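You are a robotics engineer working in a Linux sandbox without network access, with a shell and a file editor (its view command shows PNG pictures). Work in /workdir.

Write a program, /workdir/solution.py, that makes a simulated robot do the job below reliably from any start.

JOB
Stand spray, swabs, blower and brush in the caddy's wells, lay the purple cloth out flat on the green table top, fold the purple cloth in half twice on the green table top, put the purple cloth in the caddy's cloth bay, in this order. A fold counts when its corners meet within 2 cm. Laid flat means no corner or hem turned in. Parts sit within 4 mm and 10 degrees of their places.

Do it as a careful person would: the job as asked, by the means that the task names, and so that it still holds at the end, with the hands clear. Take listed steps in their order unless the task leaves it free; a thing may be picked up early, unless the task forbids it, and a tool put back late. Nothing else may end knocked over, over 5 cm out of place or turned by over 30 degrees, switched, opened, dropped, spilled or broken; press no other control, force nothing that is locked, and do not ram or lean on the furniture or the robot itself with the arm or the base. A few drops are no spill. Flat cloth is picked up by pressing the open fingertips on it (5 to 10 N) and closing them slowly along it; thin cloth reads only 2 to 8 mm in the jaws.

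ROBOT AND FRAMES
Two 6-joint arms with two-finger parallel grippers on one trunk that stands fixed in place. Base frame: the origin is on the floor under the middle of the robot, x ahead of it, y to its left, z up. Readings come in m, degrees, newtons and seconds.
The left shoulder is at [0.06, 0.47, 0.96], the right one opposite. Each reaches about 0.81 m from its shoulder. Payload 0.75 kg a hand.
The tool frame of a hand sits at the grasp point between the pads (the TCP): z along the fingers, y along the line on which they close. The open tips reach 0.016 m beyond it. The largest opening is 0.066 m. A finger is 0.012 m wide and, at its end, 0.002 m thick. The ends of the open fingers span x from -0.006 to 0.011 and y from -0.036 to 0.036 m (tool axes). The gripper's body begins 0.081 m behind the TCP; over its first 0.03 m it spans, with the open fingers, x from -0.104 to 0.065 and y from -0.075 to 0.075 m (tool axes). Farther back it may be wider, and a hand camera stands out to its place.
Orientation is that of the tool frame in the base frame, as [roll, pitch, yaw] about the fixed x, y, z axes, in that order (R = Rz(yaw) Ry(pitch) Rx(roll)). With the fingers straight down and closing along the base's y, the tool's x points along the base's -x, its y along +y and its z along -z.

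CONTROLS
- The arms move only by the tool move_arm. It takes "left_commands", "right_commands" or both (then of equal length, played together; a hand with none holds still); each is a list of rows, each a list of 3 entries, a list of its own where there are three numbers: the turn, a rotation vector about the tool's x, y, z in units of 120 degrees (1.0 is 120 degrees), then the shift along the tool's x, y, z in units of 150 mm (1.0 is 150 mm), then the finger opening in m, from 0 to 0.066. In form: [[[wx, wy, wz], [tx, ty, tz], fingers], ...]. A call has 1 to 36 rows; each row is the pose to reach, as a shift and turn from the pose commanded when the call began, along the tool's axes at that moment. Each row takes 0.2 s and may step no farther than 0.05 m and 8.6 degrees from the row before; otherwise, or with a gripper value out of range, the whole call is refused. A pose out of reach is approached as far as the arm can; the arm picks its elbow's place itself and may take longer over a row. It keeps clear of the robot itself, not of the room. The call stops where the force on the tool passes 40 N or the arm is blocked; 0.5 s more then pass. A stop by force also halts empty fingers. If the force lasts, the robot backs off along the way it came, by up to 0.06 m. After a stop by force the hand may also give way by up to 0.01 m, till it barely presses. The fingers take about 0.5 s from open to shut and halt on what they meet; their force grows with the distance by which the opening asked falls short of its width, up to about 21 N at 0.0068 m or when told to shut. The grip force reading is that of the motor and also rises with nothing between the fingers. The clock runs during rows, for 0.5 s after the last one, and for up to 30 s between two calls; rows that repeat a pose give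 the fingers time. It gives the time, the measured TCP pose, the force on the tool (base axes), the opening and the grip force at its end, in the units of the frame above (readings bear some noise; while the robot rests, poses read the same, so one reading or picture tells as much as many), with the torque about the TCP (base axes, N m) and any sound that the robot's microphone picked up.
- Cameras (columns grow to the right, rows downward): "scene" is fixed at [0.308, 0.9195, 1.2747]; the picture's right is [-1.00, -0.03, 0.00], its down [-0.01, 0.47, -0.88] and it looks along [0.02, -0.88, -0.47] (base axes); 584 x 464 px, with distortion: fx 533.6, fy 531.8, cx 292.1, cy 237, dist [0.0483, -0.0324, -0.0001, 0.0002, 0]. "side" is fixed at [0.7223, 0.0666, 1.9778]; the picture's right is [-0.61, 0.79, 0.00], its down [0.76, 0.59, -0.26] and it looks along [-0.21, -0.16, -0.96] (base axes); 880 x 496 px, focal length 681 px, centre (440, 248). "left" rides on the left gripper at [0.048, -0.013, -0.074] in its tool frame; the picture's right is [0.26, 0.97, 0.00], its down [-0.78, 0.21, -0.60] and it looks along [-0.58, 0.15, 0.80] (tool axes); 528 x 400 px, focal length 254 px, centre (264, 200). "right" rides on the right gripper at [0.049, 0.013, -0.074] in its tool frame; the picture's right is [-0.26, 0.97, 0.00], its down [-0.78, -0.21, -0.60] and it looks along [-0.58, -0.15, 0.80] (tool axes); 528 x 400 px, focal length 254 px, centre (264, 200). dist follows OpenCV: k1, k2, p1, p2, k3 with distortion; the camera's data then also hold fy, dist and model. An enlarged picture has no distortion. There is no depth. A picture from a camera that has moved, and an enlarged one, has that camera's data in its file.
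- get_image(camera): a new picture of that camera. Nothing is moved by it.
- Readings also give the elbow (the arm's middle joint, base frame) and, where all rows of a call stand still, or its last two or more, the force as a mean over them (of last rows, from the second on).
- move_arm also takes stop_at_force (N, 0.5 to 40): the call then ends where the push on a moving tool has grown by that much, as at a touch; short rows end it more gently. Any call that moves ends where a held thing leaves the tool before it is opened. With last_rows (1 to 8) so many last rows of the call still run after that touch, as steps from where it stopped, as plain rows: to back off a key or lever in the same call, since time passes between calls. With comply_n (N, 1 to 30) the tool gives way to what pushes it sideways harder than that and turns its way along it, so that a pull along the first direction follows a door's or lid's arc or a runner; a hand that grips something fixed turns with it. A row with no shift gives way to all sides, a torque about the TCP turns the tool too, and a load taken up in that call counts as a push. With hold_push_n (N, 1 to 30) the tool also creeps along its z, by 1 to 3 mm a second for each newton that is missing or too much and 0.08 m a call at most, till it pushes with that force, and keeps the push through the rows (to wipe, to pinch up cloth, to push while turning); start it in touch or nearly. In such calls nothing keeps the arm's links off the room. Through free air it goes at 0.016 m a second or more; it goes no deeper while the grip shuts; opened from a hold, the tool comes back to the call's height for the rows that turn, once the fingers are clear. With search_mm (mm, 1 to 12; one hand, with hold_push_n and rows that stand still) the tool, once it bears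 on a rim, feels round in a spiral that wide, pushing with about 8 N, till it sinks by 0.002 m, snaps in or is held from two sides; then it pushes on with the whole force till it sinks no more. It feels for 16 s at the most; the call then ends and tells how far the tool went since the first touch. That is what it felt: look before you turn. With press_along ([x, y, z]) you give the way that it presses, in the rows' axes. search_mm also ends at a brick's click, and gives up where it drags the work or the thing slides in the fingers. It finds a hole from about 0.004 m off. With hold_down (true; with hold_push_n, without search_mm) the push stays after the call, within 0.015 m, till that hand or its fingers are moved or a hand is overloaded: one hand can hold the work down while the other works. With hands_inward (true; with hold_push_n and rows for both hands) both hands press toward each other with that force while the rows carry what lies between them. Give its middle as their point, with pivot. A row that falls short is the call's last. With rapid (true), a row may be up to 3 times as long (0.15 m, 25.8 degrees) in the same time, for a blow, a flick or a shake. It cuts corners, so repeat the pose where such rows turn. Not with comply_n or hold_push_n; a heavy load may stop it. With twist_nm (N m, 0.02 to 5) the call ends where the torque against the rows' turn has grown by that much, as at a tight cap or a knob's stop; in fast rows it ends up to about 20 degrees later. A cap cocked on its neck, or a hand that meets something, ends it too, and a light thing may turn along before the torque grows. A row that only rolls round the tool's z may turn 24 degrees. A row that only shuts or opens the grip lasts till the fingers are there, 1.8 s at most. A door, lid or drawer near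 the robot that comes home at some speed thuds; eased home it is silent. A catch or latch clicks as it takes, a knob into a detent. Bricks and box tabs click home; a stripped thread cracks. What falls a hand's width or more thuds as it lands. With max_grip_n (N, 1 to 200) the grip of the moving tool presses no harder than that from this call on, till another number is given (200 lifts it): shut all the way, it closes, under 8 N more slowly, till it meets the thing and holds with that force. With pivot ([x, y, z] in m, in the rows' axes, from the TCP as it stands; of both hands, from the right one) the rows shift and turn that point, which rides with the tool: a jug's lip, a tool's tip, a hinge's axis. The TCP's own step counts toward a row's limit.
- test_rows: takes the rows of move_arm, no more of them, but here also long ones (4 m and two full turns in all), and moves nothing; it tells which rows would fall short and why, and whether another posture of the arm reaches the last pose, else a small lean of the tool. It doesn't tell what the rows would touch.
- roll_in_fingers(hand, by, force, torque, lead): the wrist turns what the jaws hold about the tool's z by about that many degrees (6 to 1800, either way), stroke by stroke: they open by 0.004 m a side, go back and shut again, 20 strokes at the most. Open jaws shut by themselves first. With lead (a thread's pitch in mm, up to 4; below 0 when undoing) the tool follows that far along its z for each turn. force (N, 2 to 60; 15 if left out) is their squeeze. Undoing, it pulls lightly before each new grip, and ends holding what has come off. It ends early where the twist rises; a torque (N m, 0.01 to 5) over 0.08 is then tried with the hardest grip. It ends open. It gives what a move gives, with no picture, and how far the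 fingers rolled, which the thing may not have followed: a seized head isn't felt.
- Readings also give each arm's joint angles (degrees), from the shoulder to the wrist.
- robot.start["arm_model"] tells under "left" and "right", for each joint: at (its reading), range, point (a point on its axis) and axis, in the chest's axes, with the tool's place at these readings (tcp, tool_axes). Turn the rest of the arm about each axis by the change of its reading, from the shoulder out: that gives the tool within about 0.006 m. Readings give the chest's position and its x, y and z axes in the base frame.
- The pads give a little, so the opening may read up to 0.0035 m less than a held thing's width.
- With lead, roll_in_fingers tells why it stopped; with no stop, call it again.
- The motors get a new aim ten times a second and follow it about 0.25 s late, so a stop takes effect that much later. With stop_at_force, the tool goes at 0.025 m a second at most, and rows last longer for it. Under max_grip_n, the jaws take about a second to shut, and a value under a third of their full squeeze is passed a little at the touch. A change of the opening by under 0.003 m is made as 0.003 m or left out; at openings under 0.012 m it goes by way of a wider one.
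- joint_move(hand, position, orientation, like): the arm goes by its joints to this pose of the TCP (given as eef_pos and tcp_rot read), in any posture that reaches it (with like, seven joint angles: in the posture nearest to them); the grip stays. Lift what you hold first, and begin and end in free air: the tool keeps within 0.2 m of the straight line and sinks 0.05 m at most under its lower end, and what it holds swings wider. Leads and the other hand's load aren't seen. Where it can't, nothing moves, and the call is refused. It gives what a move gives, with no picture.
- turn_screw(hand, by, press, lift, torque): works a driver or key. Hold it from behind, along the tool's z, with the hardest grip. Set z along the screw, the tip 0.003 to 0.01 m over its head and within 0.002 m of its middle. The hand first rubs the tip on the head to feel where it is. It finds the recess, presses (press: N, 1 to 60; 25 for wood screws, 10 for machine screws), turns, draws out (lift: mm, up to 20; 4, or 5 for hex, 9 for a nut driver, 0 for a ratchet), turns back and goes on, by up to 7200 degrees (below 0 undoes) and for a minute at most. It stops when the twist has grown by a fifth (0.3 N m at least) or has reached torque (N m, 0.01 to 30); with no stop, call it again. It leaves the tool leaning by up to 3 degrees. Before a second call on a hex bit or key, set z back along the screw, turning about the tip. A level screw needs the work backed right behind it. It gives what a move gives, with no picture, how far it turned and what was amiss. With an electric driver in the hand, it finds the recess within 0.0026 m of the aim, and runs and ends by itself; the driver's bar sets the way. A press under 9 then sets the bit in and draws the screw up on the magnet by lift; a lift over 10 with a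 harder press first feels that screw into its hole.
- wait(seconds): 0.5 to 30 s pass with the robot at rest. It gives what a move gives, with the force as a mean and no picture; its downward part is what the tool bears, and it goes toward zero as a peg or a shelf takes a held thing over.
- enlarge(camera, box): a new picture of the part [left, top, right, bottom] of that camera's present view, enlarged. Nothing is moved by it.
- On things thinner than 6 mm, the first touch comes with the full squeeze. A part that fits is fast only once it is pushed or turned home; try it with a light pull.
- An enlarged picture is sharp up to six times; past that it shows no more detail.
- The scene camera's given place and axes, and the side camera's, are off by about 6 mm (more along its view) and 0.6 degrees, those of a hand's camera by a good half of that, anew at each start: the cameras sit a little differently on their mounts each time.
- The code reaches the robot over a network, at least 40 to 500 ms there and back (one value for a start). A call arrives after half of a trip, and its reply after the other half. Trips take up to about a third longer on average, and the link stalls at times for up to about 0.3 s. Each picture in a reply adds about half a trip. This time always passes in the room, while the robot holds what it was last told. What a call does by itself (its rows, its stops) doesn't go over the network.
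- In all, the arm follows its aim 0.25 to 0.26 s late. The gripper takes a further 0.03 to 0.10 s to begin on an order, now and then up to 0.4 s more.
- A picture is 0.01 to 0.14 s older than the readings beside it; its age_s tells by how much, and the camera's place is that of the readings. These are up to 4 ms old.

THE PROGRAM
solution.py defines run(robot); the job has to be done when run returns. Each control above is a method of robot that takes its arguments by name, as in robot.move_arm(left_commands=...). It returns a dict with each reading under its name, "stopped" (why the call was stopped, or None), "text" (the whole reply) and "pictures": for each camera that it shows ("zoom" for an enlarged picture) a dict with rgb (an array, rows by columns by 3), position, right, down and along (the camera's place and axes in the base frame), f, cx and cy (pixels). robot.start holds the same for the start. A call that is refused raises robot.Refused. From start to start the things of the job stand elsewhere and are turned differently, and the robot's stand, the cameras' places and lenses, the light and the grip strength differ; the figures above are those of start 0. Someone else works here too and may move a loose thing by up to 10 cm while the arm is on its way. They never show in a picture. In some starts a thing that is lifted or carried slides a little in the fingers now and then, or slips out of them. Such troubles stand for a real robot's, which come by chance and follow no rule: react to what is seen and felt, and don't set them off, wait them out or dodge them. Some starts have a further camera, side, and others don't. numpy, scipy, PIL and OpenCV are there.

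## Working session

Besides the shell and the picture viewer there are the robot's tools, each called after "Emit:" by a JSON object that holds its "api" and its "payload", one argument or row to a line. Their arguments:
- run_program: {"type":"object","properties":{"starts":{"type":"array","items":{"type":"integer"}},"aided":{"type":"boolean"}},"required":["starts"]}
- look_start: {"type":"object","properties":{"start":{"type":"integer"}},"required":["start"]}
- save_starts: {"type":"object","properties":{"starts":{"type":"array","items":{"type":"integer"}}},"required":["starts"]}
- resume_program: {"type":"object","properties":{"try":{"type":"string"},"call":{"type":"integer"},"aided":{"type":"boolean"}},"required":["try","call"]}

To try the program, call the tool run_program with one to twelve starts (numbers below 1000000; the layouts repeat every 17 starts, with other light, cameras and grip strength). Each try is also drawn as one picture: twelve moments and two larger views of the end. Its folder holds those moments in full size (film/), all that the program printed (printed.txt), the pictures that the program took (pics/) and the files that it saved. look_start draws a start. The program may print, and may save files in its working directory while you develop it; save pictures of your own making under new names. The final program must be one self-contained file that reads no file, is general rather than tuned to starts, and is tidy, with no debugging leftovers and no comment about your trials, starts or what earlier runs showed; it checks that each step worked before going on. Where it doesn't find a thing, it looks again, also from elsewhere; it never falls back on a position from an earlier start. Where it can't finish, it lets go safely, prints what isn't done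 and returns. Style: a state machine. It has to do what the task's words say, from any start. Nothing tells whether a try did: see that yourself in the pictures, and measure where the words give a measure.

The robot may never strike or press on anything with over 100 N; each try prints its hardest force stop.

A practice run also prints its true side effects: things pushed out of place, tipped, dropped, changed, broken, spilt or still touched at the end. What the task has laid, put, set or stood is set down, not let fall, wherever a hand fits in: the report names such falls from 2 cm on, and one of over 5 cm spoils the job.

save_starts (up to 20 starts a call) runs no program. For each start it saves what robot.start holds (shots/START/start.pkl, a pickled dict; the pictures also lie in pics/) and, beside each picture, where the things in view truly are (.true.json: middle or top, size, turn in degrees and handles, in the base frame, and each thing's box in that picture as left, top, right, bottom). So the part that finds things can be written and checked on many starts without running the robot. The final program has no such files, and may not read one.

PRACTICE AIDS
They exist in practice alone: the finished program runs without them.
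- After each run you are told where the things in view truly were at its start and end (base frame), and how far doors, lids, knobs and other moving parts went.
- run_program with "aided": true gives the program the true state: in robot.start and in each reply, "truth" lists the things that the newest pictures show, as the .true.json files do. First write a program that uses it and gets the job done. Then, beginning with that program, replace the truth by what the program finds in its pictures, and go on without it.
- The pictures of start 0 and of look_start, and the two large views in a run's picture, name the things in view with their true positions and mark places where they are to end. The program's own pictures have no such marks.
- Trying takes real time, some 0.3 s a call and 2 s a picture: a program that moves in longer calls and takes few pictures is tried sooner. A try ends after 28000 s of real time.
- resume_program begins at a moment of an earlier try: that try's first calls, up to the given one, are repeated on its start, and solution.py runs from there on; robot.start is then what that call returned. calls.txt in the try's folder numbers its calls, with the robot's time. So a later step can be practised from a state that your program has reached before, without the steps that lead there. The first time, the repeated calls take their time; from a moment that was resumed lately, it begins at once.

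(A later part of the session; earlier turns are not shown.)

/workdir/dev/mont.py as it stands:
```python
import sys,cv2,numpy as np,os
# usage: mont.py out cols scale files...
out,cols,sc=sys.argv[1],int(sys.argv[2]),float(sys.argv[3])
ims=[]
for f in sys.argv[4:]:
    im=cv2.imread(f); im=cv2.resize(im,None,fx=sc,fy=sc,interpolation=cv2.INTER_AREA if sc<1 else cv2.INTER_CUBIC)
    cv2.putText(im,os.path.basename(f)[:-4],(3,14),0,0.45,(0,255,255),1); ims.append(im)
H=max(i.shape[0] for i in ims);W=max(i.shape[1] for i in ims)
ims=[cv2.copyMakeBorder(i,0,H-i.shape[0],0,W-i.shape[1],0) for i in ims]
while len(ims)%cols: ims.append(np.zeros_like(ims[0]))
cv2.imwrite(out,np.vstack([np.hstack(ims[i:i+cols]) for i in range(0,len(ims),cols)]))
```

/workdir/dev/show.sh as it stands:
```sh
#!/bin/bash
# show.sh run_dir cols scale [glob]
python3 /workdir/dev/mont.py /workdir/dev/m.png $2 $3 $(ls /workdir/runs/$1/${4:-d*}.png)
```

Emit:
{"api": "resume_program", "payload": {
  "try": "036_start3",
  "call": 296,
  "aided": true
}}

```text
start 3: the program ran to its end; ended at 567 s after 24 calls; force stops 1, the hardest at 40 N; side effects: none; picture: runs/042_start3/film.png
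truly, at the start (base frame, m): blue spray bottle middle [0.345, 0.308, 0.79], turned 56.0 degrees; white swab pot middle [0.314, 0.147, 0.777], turned -174.0 degrees; red dust blower middle [0.334, 0.236, 0.794], turned -68.0 degrees; dusting brush middle [0.306, 0.041, 0.793], turned -149.0 degrees; purple cloth middle [0.588, -0.215, 0.753], its own corners [[0.579, -0.1, 0.75], [0.541, -0.179, 0.741], [0.562, -0.341, 0.741], [0.681, -0.206, 0.741]], 24% lying open; green table top top [0.536, -0.108, 0.74], turned 90.0 degrees; caddy's cloth bay top [0.5, 0.126, 0.744], turned -90.0 degrees; yellow cleaning caddy middle [0.5, 0.19, 0.753], turned -90.0 degrees
truly, at the end (base frame, m): blue spray bottle middle [0.345, 0.308, 0.79], turned 56.0 degrees; white swab pot middle [0.314, 0.147, 0.777], turned -174.0 degrees; red dust blower middle [0.334, 0.236, 0.794], turned -68.0 degrees; dusting brush middle [0.502, 0.272, 0.815], turned -149.0 degrees; purple cloth middle [0.403, -0.11, 0.745], its own corners [[0.337, -0.188, 0.741], [0.36, -0.19, 0.771], [0.333, -0.191, 0.746], [0.333, -0.182, 0.744]], 26% lying open; green table top top [0.536, -0.108, 0.74], turned 90.0 degrees; caddy's cloth bay top [0.5, 0.126, 0.744], turned -90.0 degrees; yellow cleaning caddy middle [0.5, 0.19, 0.753], turned -90.0 degrees
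0.28200000000000003
right 0.064 8 4 True [(0.0029, 30.9, 2.2, [-0.8, -0.3, 10.1]), (0.0029, 31.0, np.float64(0.008))]
   !! move_arm stopped in row 1 (left hand): the force on the tool passed its limit at 40 N (the readings are from after the  []
left 0.064 8 4 True [(0.0448, 0.0, 0.8, [-3.2, 1.9, 0.9]), (0.0017, 31.0, np.float64(0.025))]
  snap 0 up [[0.493, -0.174, 0.765], [0.424, -0.173, 0.789], [0.453, -0.176, 0.759], [0.484, -0.167, 0.766]] 0.09 0.915 {}
   w [(0.0017, 31.1), (0.0029, 30.9)]
  snap 1 edge [[0.277, -0.175, 0.691], [0.216, -0.181, 0.715], [0.234, -0.178, 0.687], [0.267, -0.168, 0.693]] 0.07 0.843 {}
   w [(0.0019, 30.7), (0.0029, 31.1)]
  snap 2 on [[0.272, -0.183, 0.711], [0.25, -0.186, 0.758], [0.251, -0.187, 0.715], [0.263, -0.178, 0.71]] 0.19 0.811 {}
   w [(0.0019, 30.5), (0.0029, 30.9)]
  snap 3 end [[0.337, -0.188, 0.741], [0.36, -0.19, 0.771], [0.333, -0.191, 0.746], [0.333, -0.182, 0.744]] 0.26 0.772 {}
END 24
```

```bash
cd /workdir; dev/show.sh 042_start3 4 0.9
```

```text
(no output)
```

View /workdir/dev/m.png

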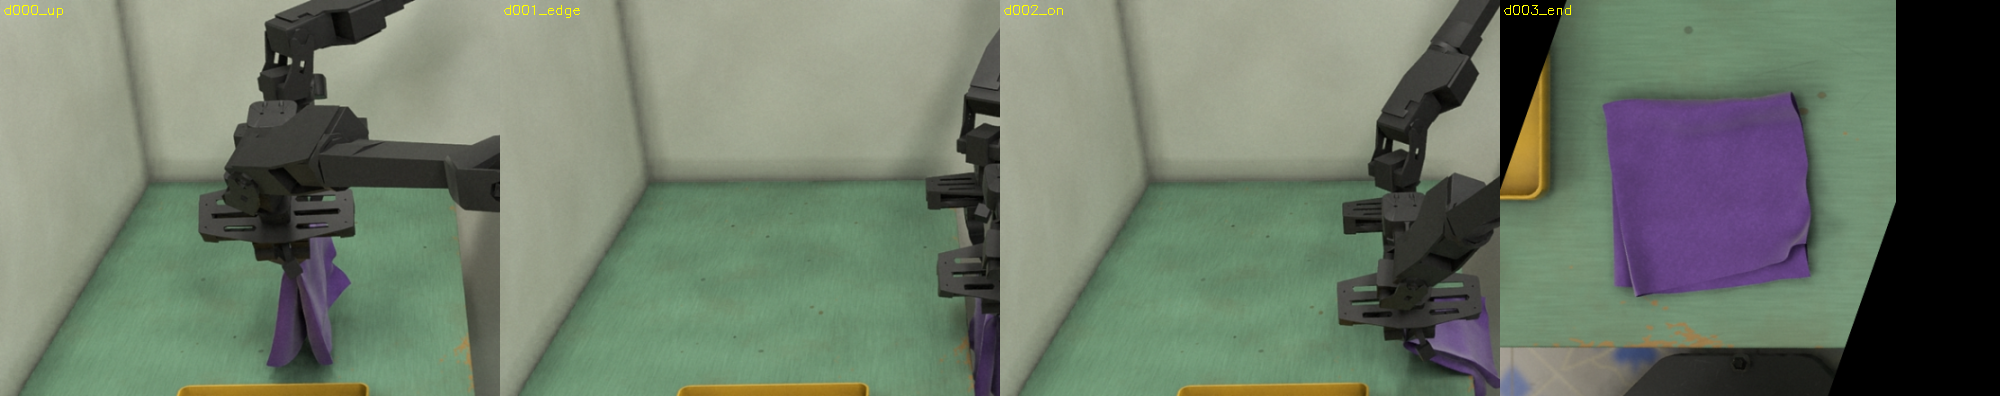

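```bash
cd /workdir && wc -l src/*.py exp/*.py
```

```text
   415 src/a_core.py
   218 src/b_caddy.py
   272 src/b_things.py
   184 src/c_survey.py
   359 src/d_stock.py
   117 src/dev.py
   146 src/e_clothsight.py
   217 src/f_cloth.py
   136 src/g_spread.py
    50 src/h_fold.py
   105 src/z_job.py
    57 exp/common.py
     5 exp/e1.py
     4 exp/e10.py
    15 exp/e11.py
    13 exp/e12.py
    10 exp/e13.py
     7 exp/e14.py
    14 exp/e2.py
    11 exp/e3.py
    17 exp/e4.py
     8 exp/e5.py
    12 exp/e5lib.py
     9 exp/e6.py
    16 exp/e7.py
    16 exp/e8.py
     9 exp/e9.py
    50 exp/i1.py
    18 exp/i2.py
     5 exp/i3.py
    21 exp/i4.py
     8 exp/p2.py
    12 exp/p3.py
     9 exp/r.py
    33 exp/s1.py
    23 exp/three.py
    69 exp/two.py
  2690 total
```

```bash
cd /workdir && cat src/a_core.py
```

```text
import collections
import copy
import functools
import itertools

import cv2
import numpy as np
from scipy import ndimage
from scipy.optimize import least_squares, minimize
from scipy.spatial.transform import Rotation

UP = np.array([0.0, 0.0, 1.0])
FINGERS_DOWN = np.diag([-1.0, 1.0, -1.0])
OPEN = 0.066
TIP = np.array([0.003, 0.0, 0.016])     # midway between the fingertips, tool frame
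HANDS = ("left", "right")


class Trouble(Exception):
    """A step did not work."""


class GiveUp(Exception):
    """The job cannot be finished."""


# ------------------------------------------------------------------ geometry

def unit(v):
    v = np.asarray(v, float)
    return v / max(np.linalg.norm(v), 1e-12)


def norm(v):
    return float(np.linalg.norm(v))


def at(xy, z):
    return np.array([xy[0], xy[1], z], float)


def heading(v):
    return float(np.degrees(np.arctan2(v[1], v[0])))


def direction(degrees):
    return np.array([np.cos(np.radians(degrees)), np.sin(np.radians(degrees))])


def wrap(degrees, period=360.0):
    return (degrees + period / 2) % period - period / 2


def turn(rotvec):
    return cv2.Rodrigues(np.asarray(rotvec, float).reshape(3))[0]


def rotvec_of(matrix):
    return Rotation.from_matrix(matrix).as_rotvec()


def swing(a, b):
    """The least turn that takes direction a to direction b."""
    return turn(unit(np.cross(a, b)) * np.arccos(np.clip(unit(a) @ unit(b), -1, 1)))


def spin(degrees):
    return turn(UP * np.radians(degrees))


def hand_axes(yaw, lean=0.0, toward=None):
    """Fingers down, the camera facing `yaw`; then the fingers lean by `lean` toward a heading."""
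    way = direction(yaw if toward is None else toward)
    return turn(np.radians(lean) * np.array([way[1], -way[0], 0.0])) @ spin(yaw) @ FINGERS_DOWN


def lean_and_yaw(axes):
    """Splits a hand's orientation into its lean (a level rotation vector) and its yaw."""
    lean = unit(np.cross(-UP, axes[:, 2])) * np.arccos(np.clip(-axes[2, 2], -1, 1))
    return lean, heading((turn(-lean) @ axes @ FINGERS_DOWN)[:, 0])


class Pose:
    def __init__(self, p, R):
        self.p, self.R = np.array(p, float), np.array(R, float)

    def __matmul__(self, other):
        return Pose(self.p + self.R @ other.p, self.R @ other.R)

    def inverse(self):
        return Pose(-self.R.T @ self.p, self.R.T)

    def point(self, local):
        return self.p + np.asarray(local) @ self.R.T

    def local(self, point):
        return (np.asarray(point) - self.p) @ self.R

    def shifted(self, by):
        return Pose(self.p + by, self.R)

    @property
    def tip(self):
        return self.point(TIP)


def tip_pose(tip, axes):
    return Pose(np.asarray(tip) - axes @ TIP, axes)


class View:
    """A picture with the pose of the camera that took it."""

    def __init__(self, picture):
        self.rgb = np.asarray(picture["rgb"])
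        u, _, v = np.linalg.svd(np.array([picture[k] for k in ("right", "down", "along")], float).T)
        self.pose = Pose(picture["position"], u @ v)
        self.f = float(picture["f"])
        self.centre = np.array([picture["cx"], picture["cy"]]) - 0.5
        self.hidden = np.zeros(self.rgb.shape[:2], bool)
        self.paints = None

    def placed(self, pose):
        other = copy.copy(self)
        other.pose = pose
        return other

    def nudged(self, x):
        return self.placed(Pose(self.pose.p + x[:3], turn(x[3:6]) @ self.pose.R))

    def project(self, points):
        d = self.pose.local(points)
        return self.centre + self.f * d[..., :2] / np.maximum(d[..., 2:], 1e-3)

    def rays(self, pixels):
        d = (np.asarray(pixels, float) - self.centre) / self.f
        return np.concatenate([d, np.ones(d.shape[:-1] + (1,))], -1) @ self.pose.R.T

    def on_plane(self, pixels, z):
        d = self.rays(pixels)
        return self.pose.p + d * (z - self.pose.p[2]) / np.minimum(d[..., 2:], -1e-3)

    def sample(self, image, points, outside=0.0):
        q = np.clip(self.project(points), -1e4, 1e4).astype(np.float32)
        return cv2.remap(np.asarray(image, np.float32), q[..., 0], q[..., 1], cv2.INTER_LINEAR,
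                         borderValue=outside)


def shares(rgb, blur=0.8):
    """The red, green and blue share of every pixel, and its brightness."""
    f = cv2.GaussianBlur(rgb.astype(np.float32), (0, 0), blur)
    total = f.sum(2) + 9
    return (f[..., 0] + 3) / total, (f[..., 1] + 3) / total, (f[..., 2] + 3) / total, f.max(2)


def is_green(rgb):
    r, g, b, _ = shares(rgb)
    return (g - r > 0.035) & (g - b > 0.015)


def is_yellow(rgb):
    r, g, b, _ = shares(rgb)
    return (r - b > 0.16) & (g > 0.6 * r) & (r > g) & (g - b > 0.1)


class Probes:
    """Short lines in a picture, across the points of a model's outline."""

    def __init__(self, view, points, tangents, inward, reach):
        self.q = view.project(points)
        self.t = view.project(points + 1e-4 * tangents) - self.q
        self.t /= np.maximum(np.linalg.norm(self.t, axis=1, keepdims=True), 1e-9)
        n = np.c_[-self.t[:, 1], self.t[:, 0]]
        self.normals = n * np.sign(((view.project(points + 1e-4 * inward) - self.q) * n).sum(1))[:, None]
        self.s = np.arange(-reach - 2, reach + 2.01, 0.5)
        self.free = self.read(np.float32(view.hidden), 0, 1).max(1) == 0

    def read(self, image, aside=0, outside=0, way=cv2.INTER_LINEAR):
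        where = (self.q + aside * self.t)[:, None] + self.s[:, None] * self.normals[:, None]
        where = np.clip(where, -1e4, 1e4).astype(np.float32)
        return cv2.remap(image, where[..., 0], where[..., 1], way, borderValue=outside)

    def slope(self, image):
        """How the image rises inward along each line, per pixel."""
        profile = sum(self.read(image, aside) for aside in (-1, 0, 1)) / 3
        return 2 * ndimage.gaussian_filter1d(profile, 1.4, axis=1, order=1)

    def edges(self, strength, least, weight=1.0):
        """Which lines have a peak of strength, and the pixels of these peaks."""
        k, i = np.arange(len(self.q)), np.clip(3 + (strength * weight)[:, 3:-3].argmax(1), 4, len(self.s) - 5)
        a, b, c = strength[k, i - 1], strength[k, i], strength[k, i + 1]
        offset = self.s[i] + 0.5 * np.clip(0.5 * (a - c) / np.minimum(a - 2 * b + c, -1e-6), -1, 1)
        return self.free & (b > least) & (b >= a) & (b >= c), self.q + offset[:, None] * self.normals


# ------------------------------------------------------------------ the arms

class Arm:
    """Kinematics of one arm, with the errors of its joints and of its camera's mount."""

    LENGTH, HAND = 0.601, 0.2
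    # one sigma of: six joint offsets, the give of four joints under weight, camera shift and turn
    SPREAD = np.r_[[0.025] * 6, 0.003, 0.005, 0.012, 0.012, [0.004] * 3, [0.006] * 3]

    def __init__(self, name, start):
        model = start["arm_model"][name]
        self.name = name
        self.moving = [i for i, (low, high) in enumerate(model["range"]) if high > low]
        chest = Pose(start["chest position"], np.eye(3))
        self.axes = np.array([unit(model["axis"][i]) for i in self.moving])
        self.points = chest.point([model["point"][i] for i in self.moving])
        self.rest = np.radians(model["at"])[self.moving]
        self.limits = np.radians(model["range"])[self.moving]
        u, _, v = np.linalg.svd(np.array(model["tool_axes"]).T)
        self.tool = Pose(chest.point(model["tcp"]), u @ v)
        self.shoulder = self.points[1]
        self.errors = np.zeros(len(self.SPREAD))
        self.note(start)
        self.aim = self.read
        self.opening = OPEN
        self.mount = self.read.inverse() @ View(start["pictures"][name]).pose

    def note(self, reply):
        self.q = np.radians(reply[self.name + "_joint angles"])[self.moving]
        self.read = Pose(reply[self.name + "_eef_pos"],
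                         Rotation.from_euler("xyz", reply[self.name + "_tcp_rot"], degrees=True).as_matrix())
        self.width = reply[self.name + "_gripper_width"]
        self.squeeze = reply[self.name + "_finger_force"]
        self.force = np.array(reply[self.name + "_ft_force"])

    def chain(self, q):
        """The joints' axes and points and the tool's pose at these angles."""
        R, t, axes, points = np.eye(3), np.zeros(3), [], []
        for axis, point, angle in zip(self.axes, self.points, q - self.rest):
            axes.append(R @ axis)
            points.append(R @ point + t)
            step = turn(axis * angle)
            t, R = t + R @ (point - step @ point), R @ step
        return np.array(axes), np.array(points), Pose(t, R) @ self.tool

    def weight_torques(self, q):
        axes, points, tool = self.chain(q)
        masses = [(0.8, (points[1] + points[2]) / 2, 1), (0.7, (points[2] + points[4]) / 2, 2),
                  (0.8, tool.point([0, 0, -0.12]), 4)]
        return np.array([sum(-9.81 * m * ((c[1] - p[1]) * a[0] - (c[0] - p[0]) * a[1])
                             for m, c, last in masses if j <= last)
                         for j, (a, p) in enumerate(zip(axes, points)) if 1 <= j <= 4])

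    def joint_errors(self, q, errors):
        return errors[:6] + np.r_[0, errors[6:10] * self.weight_torques(q), 0]

    def correction(self, q, errors=None):
        """The motion that takes the tool from where it is read to where it is."""
        errors = self.errors if errors is None else errors
        return self.chain(q + self.joint_errors(q, errors))[2] @ self.chain(q)[2].inverse()

    def camera(self, q, read_camera, errors=None):
        errors = self.errors if errors is None else errors
        return self.correction(q, errors) @ read_camera @ Pose(errors[10:13], turn(errors[13:16]))

    @property
    def pose(self):
        return self.correction(self.q) @ self.read

    def bearing(self, point):
        return heading(np.asarray(point)[:2] - self.shoulder[:2])

    def solve(self, pose, seed=None):
        """The joint readings at which the tool truly has this pose, or None."""
        if seed is None:
            q = self.rest.copy()
            q[0] += np.radians(wrap(self.bearing(pose.p) - self.bearing(self.tool.p))) * self.axes[0, 2]
            yaw = wrap(lean_and_yaw(pose.R)[1] - self.bearing(pose.p))
            q[5] = np.radians(yaw) * np.sign(self.axes[5, 2])
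        else:
            q = seed + self.joint_errors(seed, self.errors)
        for _ in range(40):
            axes, points, tool = self.chain(q)
            miss = np.r_[pose.p - tool.p, 0.2 * rotvec_of(pose.R @ tool.R.T)]
            if norm(miss) < 2e-5:
                return q - self.joint_errors(q, self.errors)
            jacobian = np.c_[np.cross(axes, tool.p - points), 0.2 * axes].T
            step = np.linalg.solve(jacobian.T @ jacobian + 2e-5 * np.eye(6), jacobian.T @ miss)
            q = q + step * min(1.0, 0.4 / norm(step))
        return None

    def reaches(self, pose, margin=3.0):
        if norm(pose.point([0, 0, -self.HAND]) - self.shoulder) > self.LENGTH:
            return False
        q = self.solve(pose)
        slack = np.radians(margin)
        return q is not None and bool(np.all((q > self.limits[:, 0] + slack) & (q < self.limits[:, 1] - slack)))

    def between(self, a, b, share):
        """The pose part of the way from a to b; the wrist never turns through its stops."""
        (lean_a, yaw_a), (lean_b, yaw_b) = lean_and_yaw(a.R), lean_and_yaw(b.R)
        yaw_a = self.bearing(a.p) + wrap(yaw_a - self.bearing(a.p))
        yaw_b = self.bearing(b.p) + wrap(yaw_b - self.bearing(b.p))
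        R = turn(lean_a + share * (lean_b - lean_a)) @ spin(yaw_a + share * (yaw_b - yaw_a)) @ FINGERS_DOWN
        return self.drawn_in(tip_pose(a.tip + share * (b.tip - a.tip), R))

    def drawn_in(self, pose):
        """The pose, or the nearest one at the same height that the arm is long enough for."""
        wrist = pose.point([0, 0, -self.HAND]) - self.shoulder
        spare = np.sqrt(max(self.LENGTH ** 2 - wrist[2] ** 2, 0.01)) - norm(wrist[:2])
        return pose.shifted(at(min(spare, 0) * unit(wrist[:2]), 0))

    def steps_needed(self, a, b, step, degrees):
        marks = [self.between(a, b, s).R for s in np.linspace(0, 1, 5)]
        angle = 4 * max(np.degrees(norm(rotvec_of(m.T @ n))) for m, n in zip(marks, marks[1:]))
        return int(np.ceil(max(norm(b.p - a.p) / step, angle / degrees, 1e-6)))


class Rig:
    """Moves the hands and takes pictures, in true coordinates."""

    def __init__(self, robot):
        self.robot, self.start = robot, robot.start
        self.arms = {name: Arm(name, robot.start) for name in HANDS}
        self.reply = robot.start

    def note(self, reply):
        self.reply = reply
        for arm in self.arms.values():
            arm.note(reply)
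        return reply

    def send(self, rows, **options):
        """One call. rows: for each hand a list of (pose as read, finger opening)."""
        commands = {}
        for name, line in rows.items():
            aim = self.arms[name].aim
            commands[name + "_commands"] = [
                [(np.degrees(rotvec_of(aim.R.T @ pose.R)) / 120).tolist(), (aim.local(pose.p) / 0.15).tolist(),
                 float(np.clip(opening, 0, OPEN))] for pose, opening in line]
        try:
            reply = self.note(self.robot.move_arm(**commands, **options))
        except self.robot.Refused as refusal:
            raise Trouble(f"a move was refused ({refusal})")
        for name, line in rows.items():
            arm = self.arms[name]
            arm.aim, arm.opening = line[-1]
            if reply["stopped"]:
                arm.aim = arm.read
        return reply

    def follow(self, paths, step=0.04, openings=None, rest=0, **options):
        """Takes the hands through their waypoints together. Returns why it stopped, if it did."""
        pace = 3 if options.get("rapid") else 1
        here = {name: self.aimed(name) for name in paths}
        seeds = {name: self.arms[name].q for name in paths}
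        marks = [{name: self.arms[name].aim for name in paths}]
        for leg in zip(*paths.values()):
            goals = dict(zip(paths, leg))
            count = max(self.arms[n].steps_needed(here[n], goals[n], step, 7.5 * pace) for n in paths)
            for i in range(1, count + 1):
                for name in paths:
                    arm = self.arms[name]
                    seeds[name] = arm.solve(arm.between(here[name], goals[name], i / count), seeds[name])
                    if seeds[name] is None:
                        raise Trouble(f"the {name} hand's way leads out of its reach")
                poses = {name: self.arms[name].chain(seeds[name])[2] for name in paths}
                marks += self.short_steps(marks[-1], poses, pace)
            here = goals
        marks = marks[1:] + marks[-1:] * rest
        for first in range(0, len(marks), 36):
            reply = self.send({name: [(mark[name], (openings or {}).get(name, self.arms[name].opening))
                                      for mark in marks[first:first + 36]] for name in paths}, **options)
            if reply["stopped"]:
                return reply["stopped"]
        return None

    @staticmethod
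    def short_steps(a, b, pace):
        """Rows from the poses a to the poses b, none longer than a row may be."""
        turns = {name: rotvec_of(b[name].R @ a[name].R.T) for name in a}
        count = 1 + int(max(max(norm(b[n].p - a[n].p) / 0.049, norm(turns[n]) / 0.148) for n in a) / pace)
        return [{name: Pose(a[name].p + share * (b[name].p - a[name].p), turn(share * turns[name]) @ a[name].R)
                 for name in a} for share in np.arange(1, count + 1) / count]

    def aimed(self, name):
        arm = self.arms[name]
        return arm.correction(arm.q) @ arm.aim

    def go(self, name, *poses, opening=None, **options):
        return self.follow({name: poses}, openings=None if opening is None else {name: opening}, **options)

    def settle(self, name, pose, within=0.002, tries=3):
        """Corrects the hand until it rests at the pose."""
        arm = self.arms[name]
        for _ in range(tries):
            if norm(arm.pose.tip - pose.tip) < within and norm(rotvec_of(arm.pose.R.T @ pose.R)) < 0.012:
                break
            arm.aim = arm.read
            self.go(name, pose)

    def set_fingers(self, openings, rows=1, **options):
        """Moves only the fingers, evenly over so many rows."""
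        lines = {}
        for name, opening in openings.items():
            arm = self.arms[name]
            lines[name] = [(arm.aim, w) for w in np.linspace(arm.opening, opening, rows + 1)[1:]]
        return self.send(lines, **options)

    def look(self, camera, box=None):
        if box is None:
            view = View(self.robot.get_image(camera=camera)["pictures"][camera])
        else:
            view = View(self.robot.enlarge(camera=camera, box=[int(v) for v in box])["pictures"]["zoom"])
        if camera in self.arms:
            arm = self.arms[camera]
            view.arm, view.q, view.read, view.width = arm, arm.q, view.pose, arm.width
            view.pose = arm.camera(arm.q, view.read)
            view.hand = view.pose @ (arm.mount @ Pose(arm.errors[10:13], turn(arm.errors[13:16]))).inverse()
        return view
```

```bash
cd /workdir && cat src/e_clothsight.py src/f_cloth.py
```

```text
# ------------------------------------------------------------------ seeing the cloth

CLOTH_Z = TABLE_Z + 0.002
CLOTH_SIDE = 0.303


def purpleness(view):
    """Near 1 on the cloth, 0 off it, passing through one half at its edge."""
    r, g, b, _ = shares(view.rgb * (view.balance / view.balance.mean()), 0.6)
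    near = ndimage.binary_dilation(ndimage.binary_opening((b - g > 0.05) & (r - g > 0.015)), iterations=4)
    return np.clip(0.5 + ((r + b) / 2 - g - 0.01) / 0.08, 0, 1) * near


class Corner:
    """A point of the cloth's outline that sticks out."""

    def __init__(self, tip, inward, angle, quality):
        self.tip, self.inward, self.angle, self.quality = tip, inward, angle, quality

    def inside(self, depth):
        return self.tip + depth * self.inward


class Footprint:
    """Where the cloth lies: the part of a level plane that no view shows bare."""

    def __init__(self, views, middle, half, cell=0.001, z=CLOTH_Z):
        self.cell, self.origin, self.z = cell, np.asarray(middle)[:2] - half, z
        steps = np.arange(int(2 * half / cell)) * cell
        grid = np.stack(np.broadcast_arrays(self.origin[0] + steps[None], self.origin[1] + steps[:, None], z), -1)
        self.layers = np.array([view.sample(purpleness(view), grid) for view in views])
        self.seen = np.array([view.sample(~view.hidden, grid) > 0.99 for view in views])
        self.pictures = [view.sample(view.rgb, grid) for view in views]
        self.known = self.seen.any(0)
        level = np.where(self.seen, self.layers, 1).min(0) * self.known
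        labels, count = ndimage.label(ndimage.binary_closing(level > 0.5, iterations=2))
        sizes = np.bincount(labels.ravel())[1:]
        self.mask = ndimage.binary_fill_holes(labels == 1 + sizes.argmax()) if count else labels > 0
        self.area = self.mask.sum() * cell ** 2
        self.found = self.area > 3e-4
        if self.found:
            contour = max(cv2.findContours(np.uint8(self.mask), cv2.RETR_EXTERNAL, cv2.CHAIN_APPROX_NONE)[0], key=len)
            self.outline = self.evenly(self.origin + contour[:, 0] * cell)
            self.middle = self.origin + np.array(ndimage.center_of_mass(self.mask))[::-1] * cell

    @staticmethod
    def evenly(points):
        """The closed line again, counter-clockwise, with a point every millimetre."""
        points = ndimage.gaussian_filter1d(points, 1.0, axis=0, mode="wrap")
        if cv2.contourArea(np.float32(points), True) < 0:
            points = points[::-1]
        points = np.r_[points, points[:1]]
        length = np.r_[0, np.cumsum(np.linalg.norm(np.diff(points, axis=0), axis=1))]
        marks = np.arange(0, length[-1], 0.001)
        return np.c_[np.interp(marks, length, points[:, 0]), np.interp(marks, length, points[:, 1])]

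    def read(self, image, points):
        cells = (np.asarray(points, float) - self.origin) / self.cell
        return ndimage.map_coordinates(np.asarray(image, np.float32), [cells[..., 1], cells[..., 0]], order=1)

    @property
    def whole(self):
        """Whether the outline runs everywhere against something that was seen."""
        return self.read(ndimage.binary_erosion(self.known, iterations=3), self.outline).mean() > 0.995

    def normals(self):
        along = np.roll(self.outline, -5, 0) - np.roll(self.outline, 5, 0)
        return np.c_[along[:, 1], -along[:, 0]] / np.maximum(np.linalg.norm(along, axis=1, keepdims=True), 1e-9)

    def blur(self):
        """For each point of the outline, how far the views disagree on it. They agree only at the table's level."""
        strips = self.outline[:, None] + np.arange(-0.003, 0.015, 0.001)[:, None] * self.normals[:, None]
        widths = np.array([self.read(layer, strips).sum(1) * 0.001 for layer in self.layers])
        seen = np.array([self.read(seen, strips).min(1) > 0.5 for seen in self.seen])
        spread = np.where(seen, widths, 0).max(0) - np.where(seen, widths, 1).min(0)
        return ndimage.median_filter(np.maximum(spread, 0), 9, mode="wrap")

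    def index(self, point):
        return int(np.linalg.norm(self.outline - point, axis=1).argmin())

    def stretch_between(self, a, b):
        """The indices of the outline from a to b, counter-clockwise."""
        first, count = self.index(a), len(self.outline)
        return (first + np.arange((self.index(b) - first) % count + 1)) % count

    def extreme(self, way):
        """The point that sticks out farthest in a direction, as a corner."""
        tip = self.outline[(self.outline @ way).argmax()]
        match = min(self.corners, key=lambda corner: norm(corner.tip - tip), default=None)
        if match and norm(match.tip - tip) < 0.02:
            return match
        i = self.index(tip)
        return Corner(tip, unit(self.outline.take([i - 30, i + 30], 0, mode="wrap").mean(0) - tip), 140, 0.0)

    def corners(self, leg=22):
        """The points that stick out, the likeliest true corner first."""
        line, count = self.outline, len(self.outline)
        before, after = line - np.roll(line, 12, 0), np.roll(line, -12, 0) - line
        bend = np.arctan2(before[:, 0] * after[:, 1] - before[:, 1] * after[:, 0], (before * after).sum(1))
        peaks = np.nonzero((bend > 0.7) & (bend == ndimage.maximum_filter1d(bend, 21, mode="wrap")))[0]
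        corners = []
        for i in peaks:
            sides, crooked = [], 0.0
            for sign in (-1, 1):
                points = line[(i + sign * np.arange(4, leg + 1)) % count]
                way = np.linalg.svd(points - points.mean(0))[2][0]
                way *= np.sign(way @ (points[-1] - points[0]))
                crooked = max(crooked, np.std((points - points.mean(0)) @ [way[1], -way[0]]))
                sides.append((points.mean(0), way))
            (p, a), (q, b) = sides
            angle = np.degrees(np.arccos(np.clip(a @ b, -1, 1)))
            if not 30 < angle < 140:
                continue
            tip, inward = p + a * np.linalg.solve(np.c_[a, -b], q - p)[0], unit(a + b)
            blunt = np.linalg.norm(line - tip, axis=1).min()
            corner = Corner(tip, inward, angle, 0.0)
            corner.blunt, corner.crooked = blunt, crooked
            corner.raised, corner.uneven = self.raised(tip, a, b), self.uneven(tip, a, b)
            corner.quality = float(np.exp(-0.5 * (((angle - 90) / 12) ** 2 + (max(blunt - 0.002, 0) / 0.002) ** 2
                                                  + (crooked / 0.0012) ** 2 + (corner.raised / 0.004) ** 2
                                                  + (corner.uneven / 0.08) ** 2)))
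            corners.append(corner)
        return sorted(corners, key=lambda c: -c.quality)

    def raised(self, tip, a, b):
        """How much the views disagree about a corner's two edges: they agree only at the table's level."""
        worst = 0.0
        for along, other in ((a, b), (b, a)):
            out = -unit(other - along * (other @ along))
            strip = tip + np.arange(0.002, 0.02, 0.002)[:, None, None] * along + np.arange(-0.003, 0.015, 0.001)[:, None] * out
            widths = [self.read(layer, strip).sum(1).mean() * 0.001
                      for layer, seen in zip(self.layers, self.seen) if self.read(seen, strip).min() > 0.5]
            if widths:
                worst = max(worst, np.ptp(widths))
        return worst

    def uneven(self, tip, a, b):
        """How much the shade varies within a corner; a single flat layer is evenly lit."""
        u, v = np.meshgrid(*[np.arange(0.004, 0.024, 0.001)] * 2)
        patch = tip + u[..., None] * a + v[..., None] * b
        shades = [self.read(cv2.GaussianBlur(picture[..., 1], (0, 0), 1.0), patch)
                  for picture, seen in zip(self.pictures, self.seen) if self.read(seen, patch).min() > 0.5]
        return float(np.median([s.std() / (s.mean() + 5) for s in shades])) if shades else 0.1
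# ------------------------------------------------------------------ handling the cloth

class ClothHands:
    """What the hands can do with cloth: look at it, pinch, drag, smooth and carry it."""

    GAP = 0.04      # the opening with which cloth is pinched
    WAYS = np.array([unit(at(direction(a), z)) for a in range(0, 360, 15) for z in (-0.7, 0.0, 0.7)])

    def __init__(self, site):
        self.site, self.rig, self.arms = site, site.rig, site.arms
        self.middle = None      # where the cloth was last

    # ---- looking

    def overhead(self, hand, target, aside, height):
        """A pose from which the hand's camera looks down on the target between the open fingers."""
        arm = self.arms[hand]
        line = arm.mount.R @ unit([0, 0.2, 1])
        for h in np.arange(height, 0.2, -0.04):
            eye = at(target + aside * h, TABLE_Z + h)
            for yaw in (150, 120, 90, -90, -120, -150, 0):
                R = hand_axes(arm.bearing(eye) + yaw)
                R = swing(R @ line, at(target, TABLE_Z) - eye) @ R
                pose = Pose(eye - R @ arm.mount.p, R)
                if self.site.allows(hand, pose):
                    return pose
        return None

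    def locate(self):
        """A rough footprint from one picture: from over the cloth's last place, else from anywhere."""
        table = self.site.table
        centre = (table.low + table.high) / 2
        places = [centre + (0, dy) for dy in (-0.14, -0.32, 0.05)]
        for place in places if self.middle is None else [self.middle] + places:
            for _ in range(3):
                pose = self.overhead("right", place, np.array([-0.35, 0.0]), 0.5)
                if pose is None:
                    break
                self.site.travel("right", pose, opening=OPEN)
                rough = Footprint([self.site.look("right")], place, 0.42, cell=0.003)
                if not rough.found:
                    break
                if norm(rough.middle - place) < 0.07:
                    return rough
                place = rough.middle
        raise Trouble("the cloth is not to be seen")

    def scan(self):
        """The cloth's footprint, from three sides."""
        self.site.use("right")
        rough = self.locate()
        rim = rough.outline[::20] + 0.025 * rough.normals[::20]
        rim = np.c_[rim, np.full(len(rim), CLOTH_Z)]
        reach = np.linalg.norm(rim[:, :2] - rough.middle, axis=1).max()
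        views = [self.site.look("right", rim)]
        for side in (300, 60):
            pose = self.overhead("right", rough.middle, 0.27 * direction(side) - (0.06, 0), np.clip(2.2 * reach, 0.36, 0.5))
            if pose:
                self.site.travel("right", pose)
                views.append(self.site.look("right", rim))
        cloth = Footprint(views, rough.middle, reach + 0.02)
        DEV.scanned(self.site, cloth, views)  # DEV
        if not cloth.found:
            raise Trouble("the cloth is not to be seen")
        self.middle = cloth.middle
        return cloth

    # ---- poses

    def fits(self, hand, pose):
        skin = pose.point(hand_skin(self.GAP))
        body = skin[hand_skin(self.GAP)[:, 2] < -0.05]
        return (body[:, 2].min() > TABLE_Z + 0.012 and self.site.room(body) > 0.008 and self.site.room(skin) > 0.003
                and self.site.allows(hand, pose))

    def apart(self, a, b):
        """Whether the two hands have room beside each other in these poses."""
        a, b = (pose.point(hand_skin(self.GAP)) @ self.WAYS.T for pose in (a, b))
        return (b.min(0) - a.max(0)).max() > 0.012

    def levels(self, hand, places, yaw):
        """The axes with which both fingertips can be pressed on all of these places, the steepest first."""
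        for lean in (0, 10, -10, 20, -20, 30, -30, 37, 43):
            R = hand_axes(yaw, lean)
            poses = [tip_pose(at(place, TABLE_Z + 0.005), R) for place in places]
            if all(self.fits(hand, pose) and self.site.allows(hand, pose.shifted(-0.017 * UP), pose.shifted(0.04 * UP))
                   for pose in poses):
                yield R

    def level(self, hand, places, *yaws):
        """The first of the `levels` for any of these yaws, or None."""
        return next((R for yaw in yaws for R in self.levels(hand, places, yaw)), None)

    def aloft(self, hand, tip, axes):
        """The pose with the fingertips at a point, leaning from these axes no more than the arm needs."""
        arm = self.arms[hand]
        way = at(direction(arm.bearing(tip) - 90), 0)
        poses = [tip_pose(tip, turn(np.radians(lean) * way) @ axes) for lean in np.arange(0, 81, 4)]
        poses = [pose for pose in poses if pose.R[2, 2] < -0.15]
        return next((pose for pose in poses if self.site.allows(hand, pose)), arm.drawn_in(poses[-1]))

    def both_aloft(self, tips, axes):
        way = at(direction(heading(tips[1] - tips[0]) - 90), 0)
        for tilt in np.radians(np.arange(0, 41, 5)):
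            poses = [self.aloft(hand, tip, turn(side * tilt * way) @ R)
                     for hand, tip, R, side in zip(HANDS, tips, axes, (1, -1))]
            if self.apart(*poses):
                break
        return poses

    def pinches(self, hand, corner, yaw, leeway=90):
        """Ways to pinch a corner with about this yaw or its opposite, the best first: (cost, pose on the table)."""
        options = []
        for d in range(-180, 180, 15):
            x, y = direction(yaw + d), direction(yaw + d + 90)
            place = corner.tip + sum(hem * (0.005 + (self.GAP / 2 + 0.002) * abs(y @ hem) + 0.006 * abs(x @ hem))
                                     for hem in (direction(heading(corner.inward) + side) for side in (-45, 45)))
            wrist = wrap(yaw + d - self.arms[hand].bearing(place))
            if abs(wrap(d, 180)) <= leeway:
                options.append(((wrap(d, 180) / 20) ** 2 + (wrist / 150) ** 2, yaw + d, place))
        for cost, way, place in sorted(options, key=lambda option: option[0]):
            for R in self.levels(hand, [place], way):
                yield cost + (1 - R[2, 2] ** 2) * 2, tip_pose(at(place, TABLE_Z), R)

    # ---- one hand

    def pressing(self, hand, rows, push):
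        """Plays rows of (level shift, opening) while the fingertips press on the table."""
        arm = self.arms[hand]
        reply = self.rig.send({hand: [(arm.aim.shifted(at(shift, 0)), opening) for shift, opening in rows]},
                              hold_push_n=push, press_along=(-UP @ arm.aim.R).tolist())
        if reply["stopped"]:
            raise Trouble(f"the {hand} hand was stopped on the cloth ({reply['stopped']})")

    def touch(self, hand, pose, opening, push):
        arm, low = self.arms[hand], pose.shifted(0.009 * UP)
        self.site.travel(hand, low.shifted(0.04 * UP), opening=opening, height=TABLE_Z + 0.1)
        arm.aim = arm.read
        self.site.move(hand, low, step=0.02)
        self.rig.settle(hand, low, tries=1)
        self.pressing(hand, [((0, 0), opening)] * 6, push)

    def rise(self, hand, by):
        arm = self.arms[hand]
        self.rig.go(hand, arm.drawn_in(self.rig.aimed(hand).shifted(by * UP)), step=0.025)
        arm.aim = arm.read

    def holds(self, hand):
        return self.arms[hand].opening == 0 and self.arms[hand].width > 0.0012

    def pinch(self, hand, pose, inward):
        """Pinches up the cloth at a pose on the table; if that fails, a little farther in."""
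        for deeper in (0.0, 0.004, 0.012):
            self.touch(hand, pose.shifted(at(deeper * inward, 0)), self.GAP, 8)
            self.pressing(hand, [((0, 0), opening) for opening in np.linspace(self.GAP, 0, 4)[1:]], 8)
            self.rise(hand, 0.04)
            DEV.show("   pinch", hand, pose.tip[:2].round(3), "yaw %.0f lean %.0f" % (lean_and_yaw(pose.R)[1], np.degrees(norm(lean_and_yaw(pose.R)[0]))), self.arms[hand].width)  # DEV
            if self.holds(hand):
                return
        raise Trouble(f"the {hand} hand got no hold of the cloth")

    def unpinch(self, hand, still=(0, 0)):
        """Lets go while pressing, which spreads the pleat again. The jaw toward `still` stays in place."""
        jaw = self.arms[hand].pose.R[:2, 1]
        away = -jaw * np.clip(2 * jaw @ still, -1, 1)
        self.pressing(hand, [((0, 0), 0.0)] * 6, 6)
        self.pressing(hand, [(away * w / 2, w) for w in (0.014, 0.024, 0.034, 0.044, 0.044)], 6)
        self.rise(hand, 0.07)

    def pressable(self, places, *yaws):
        """A hand that can press on these places, and its axes; the right one if it can."""
        for hand in HANDS[::-1]:
            ordered = sorted(yaws, key=lambda yaw: abs(wrap(yaw - self.arms[hand].bearing(places[0]))))
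            R = self.level(hand, places, *ordered)
            if R is not None:
                self.site.use(hand)
                return hand, R
        raise Trouble("no hand gets to that part of the cloth")

    def drag(self, start, end):
        """Presses on the cloth with shut fingers and slides that spot over the table."""
        hand, R = self.pressable([start, end], *range(0, 360, 30))
        self.touch(hand, tip_pose(at(start, TABLE_Z), R), 0.0, 3)
        count = int(norm(end - start) / 0.01) + 1
        self.pressing(hand, [((end - start) * (i + 1) / count, 0.0) for i in range(count)], 3)
        self.rise(hand, 0.06)

    def smooth(self, place, outward):
        """One fingertip pins the cloth at a place while the other sweeps outward just over it."""
        hand, R = self.pressable([place, place + OPEN * outward], heading(outward) + 90, heading(outward) - 90)
        self.touch(hand, tip_pose(at(place, TABLE_Z), turn(np.radians(3) * np.cross(at(outward, 0), UP)) @ R), 0.0, 4)
        self.pressing(hand, [(outward * w / 2, w) for w in np.r_[np.linspace(0, OPEN, 9)[1:], OPEN]], 4)
        self.rise(hand, 0.06)

    # ---- both hands

    def together(self, pairs, step=0.03, **options):
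        """Takes both hands, with the cloth, through pairs of poses."""
        stopped = self.rig.follow({hand: [pair[i] for pair in pairs] for i, hand in enumerate(HANDS)}, step, **options)
        if stopped or not all(map(self.holds, HANDS)):
            raise Trouble(f"the cloth was not carried to the end ({stopped or 'it slipped out'})")

    def span(self):
        return norm(self.arms["left"].pose.tip - self.arms["right"].pose.tip)

    def stretch(self):
        """Draws the right hand away from the left until the cloth between them is taut. Returns their distance."""
        arm = self.arms["right"]
        for _ in range(7):
            was, away = self.span(), unit(arm.pose.tip - self.arms["left"].pose.tip)
            self.rig.send({"right": [(arm.aim, 0.0)] * 14}, hold_push_n=2, press_along=(away @ arm.aim.R).tolist())
            if self.span() < was + 0.02:
                break
        DEV.show("   stretch %.3f %.3f" % (was, self.span()))  # DEV
        for arm in self.arms.values():
            arm.aim = arm.read
        return self.span()
```

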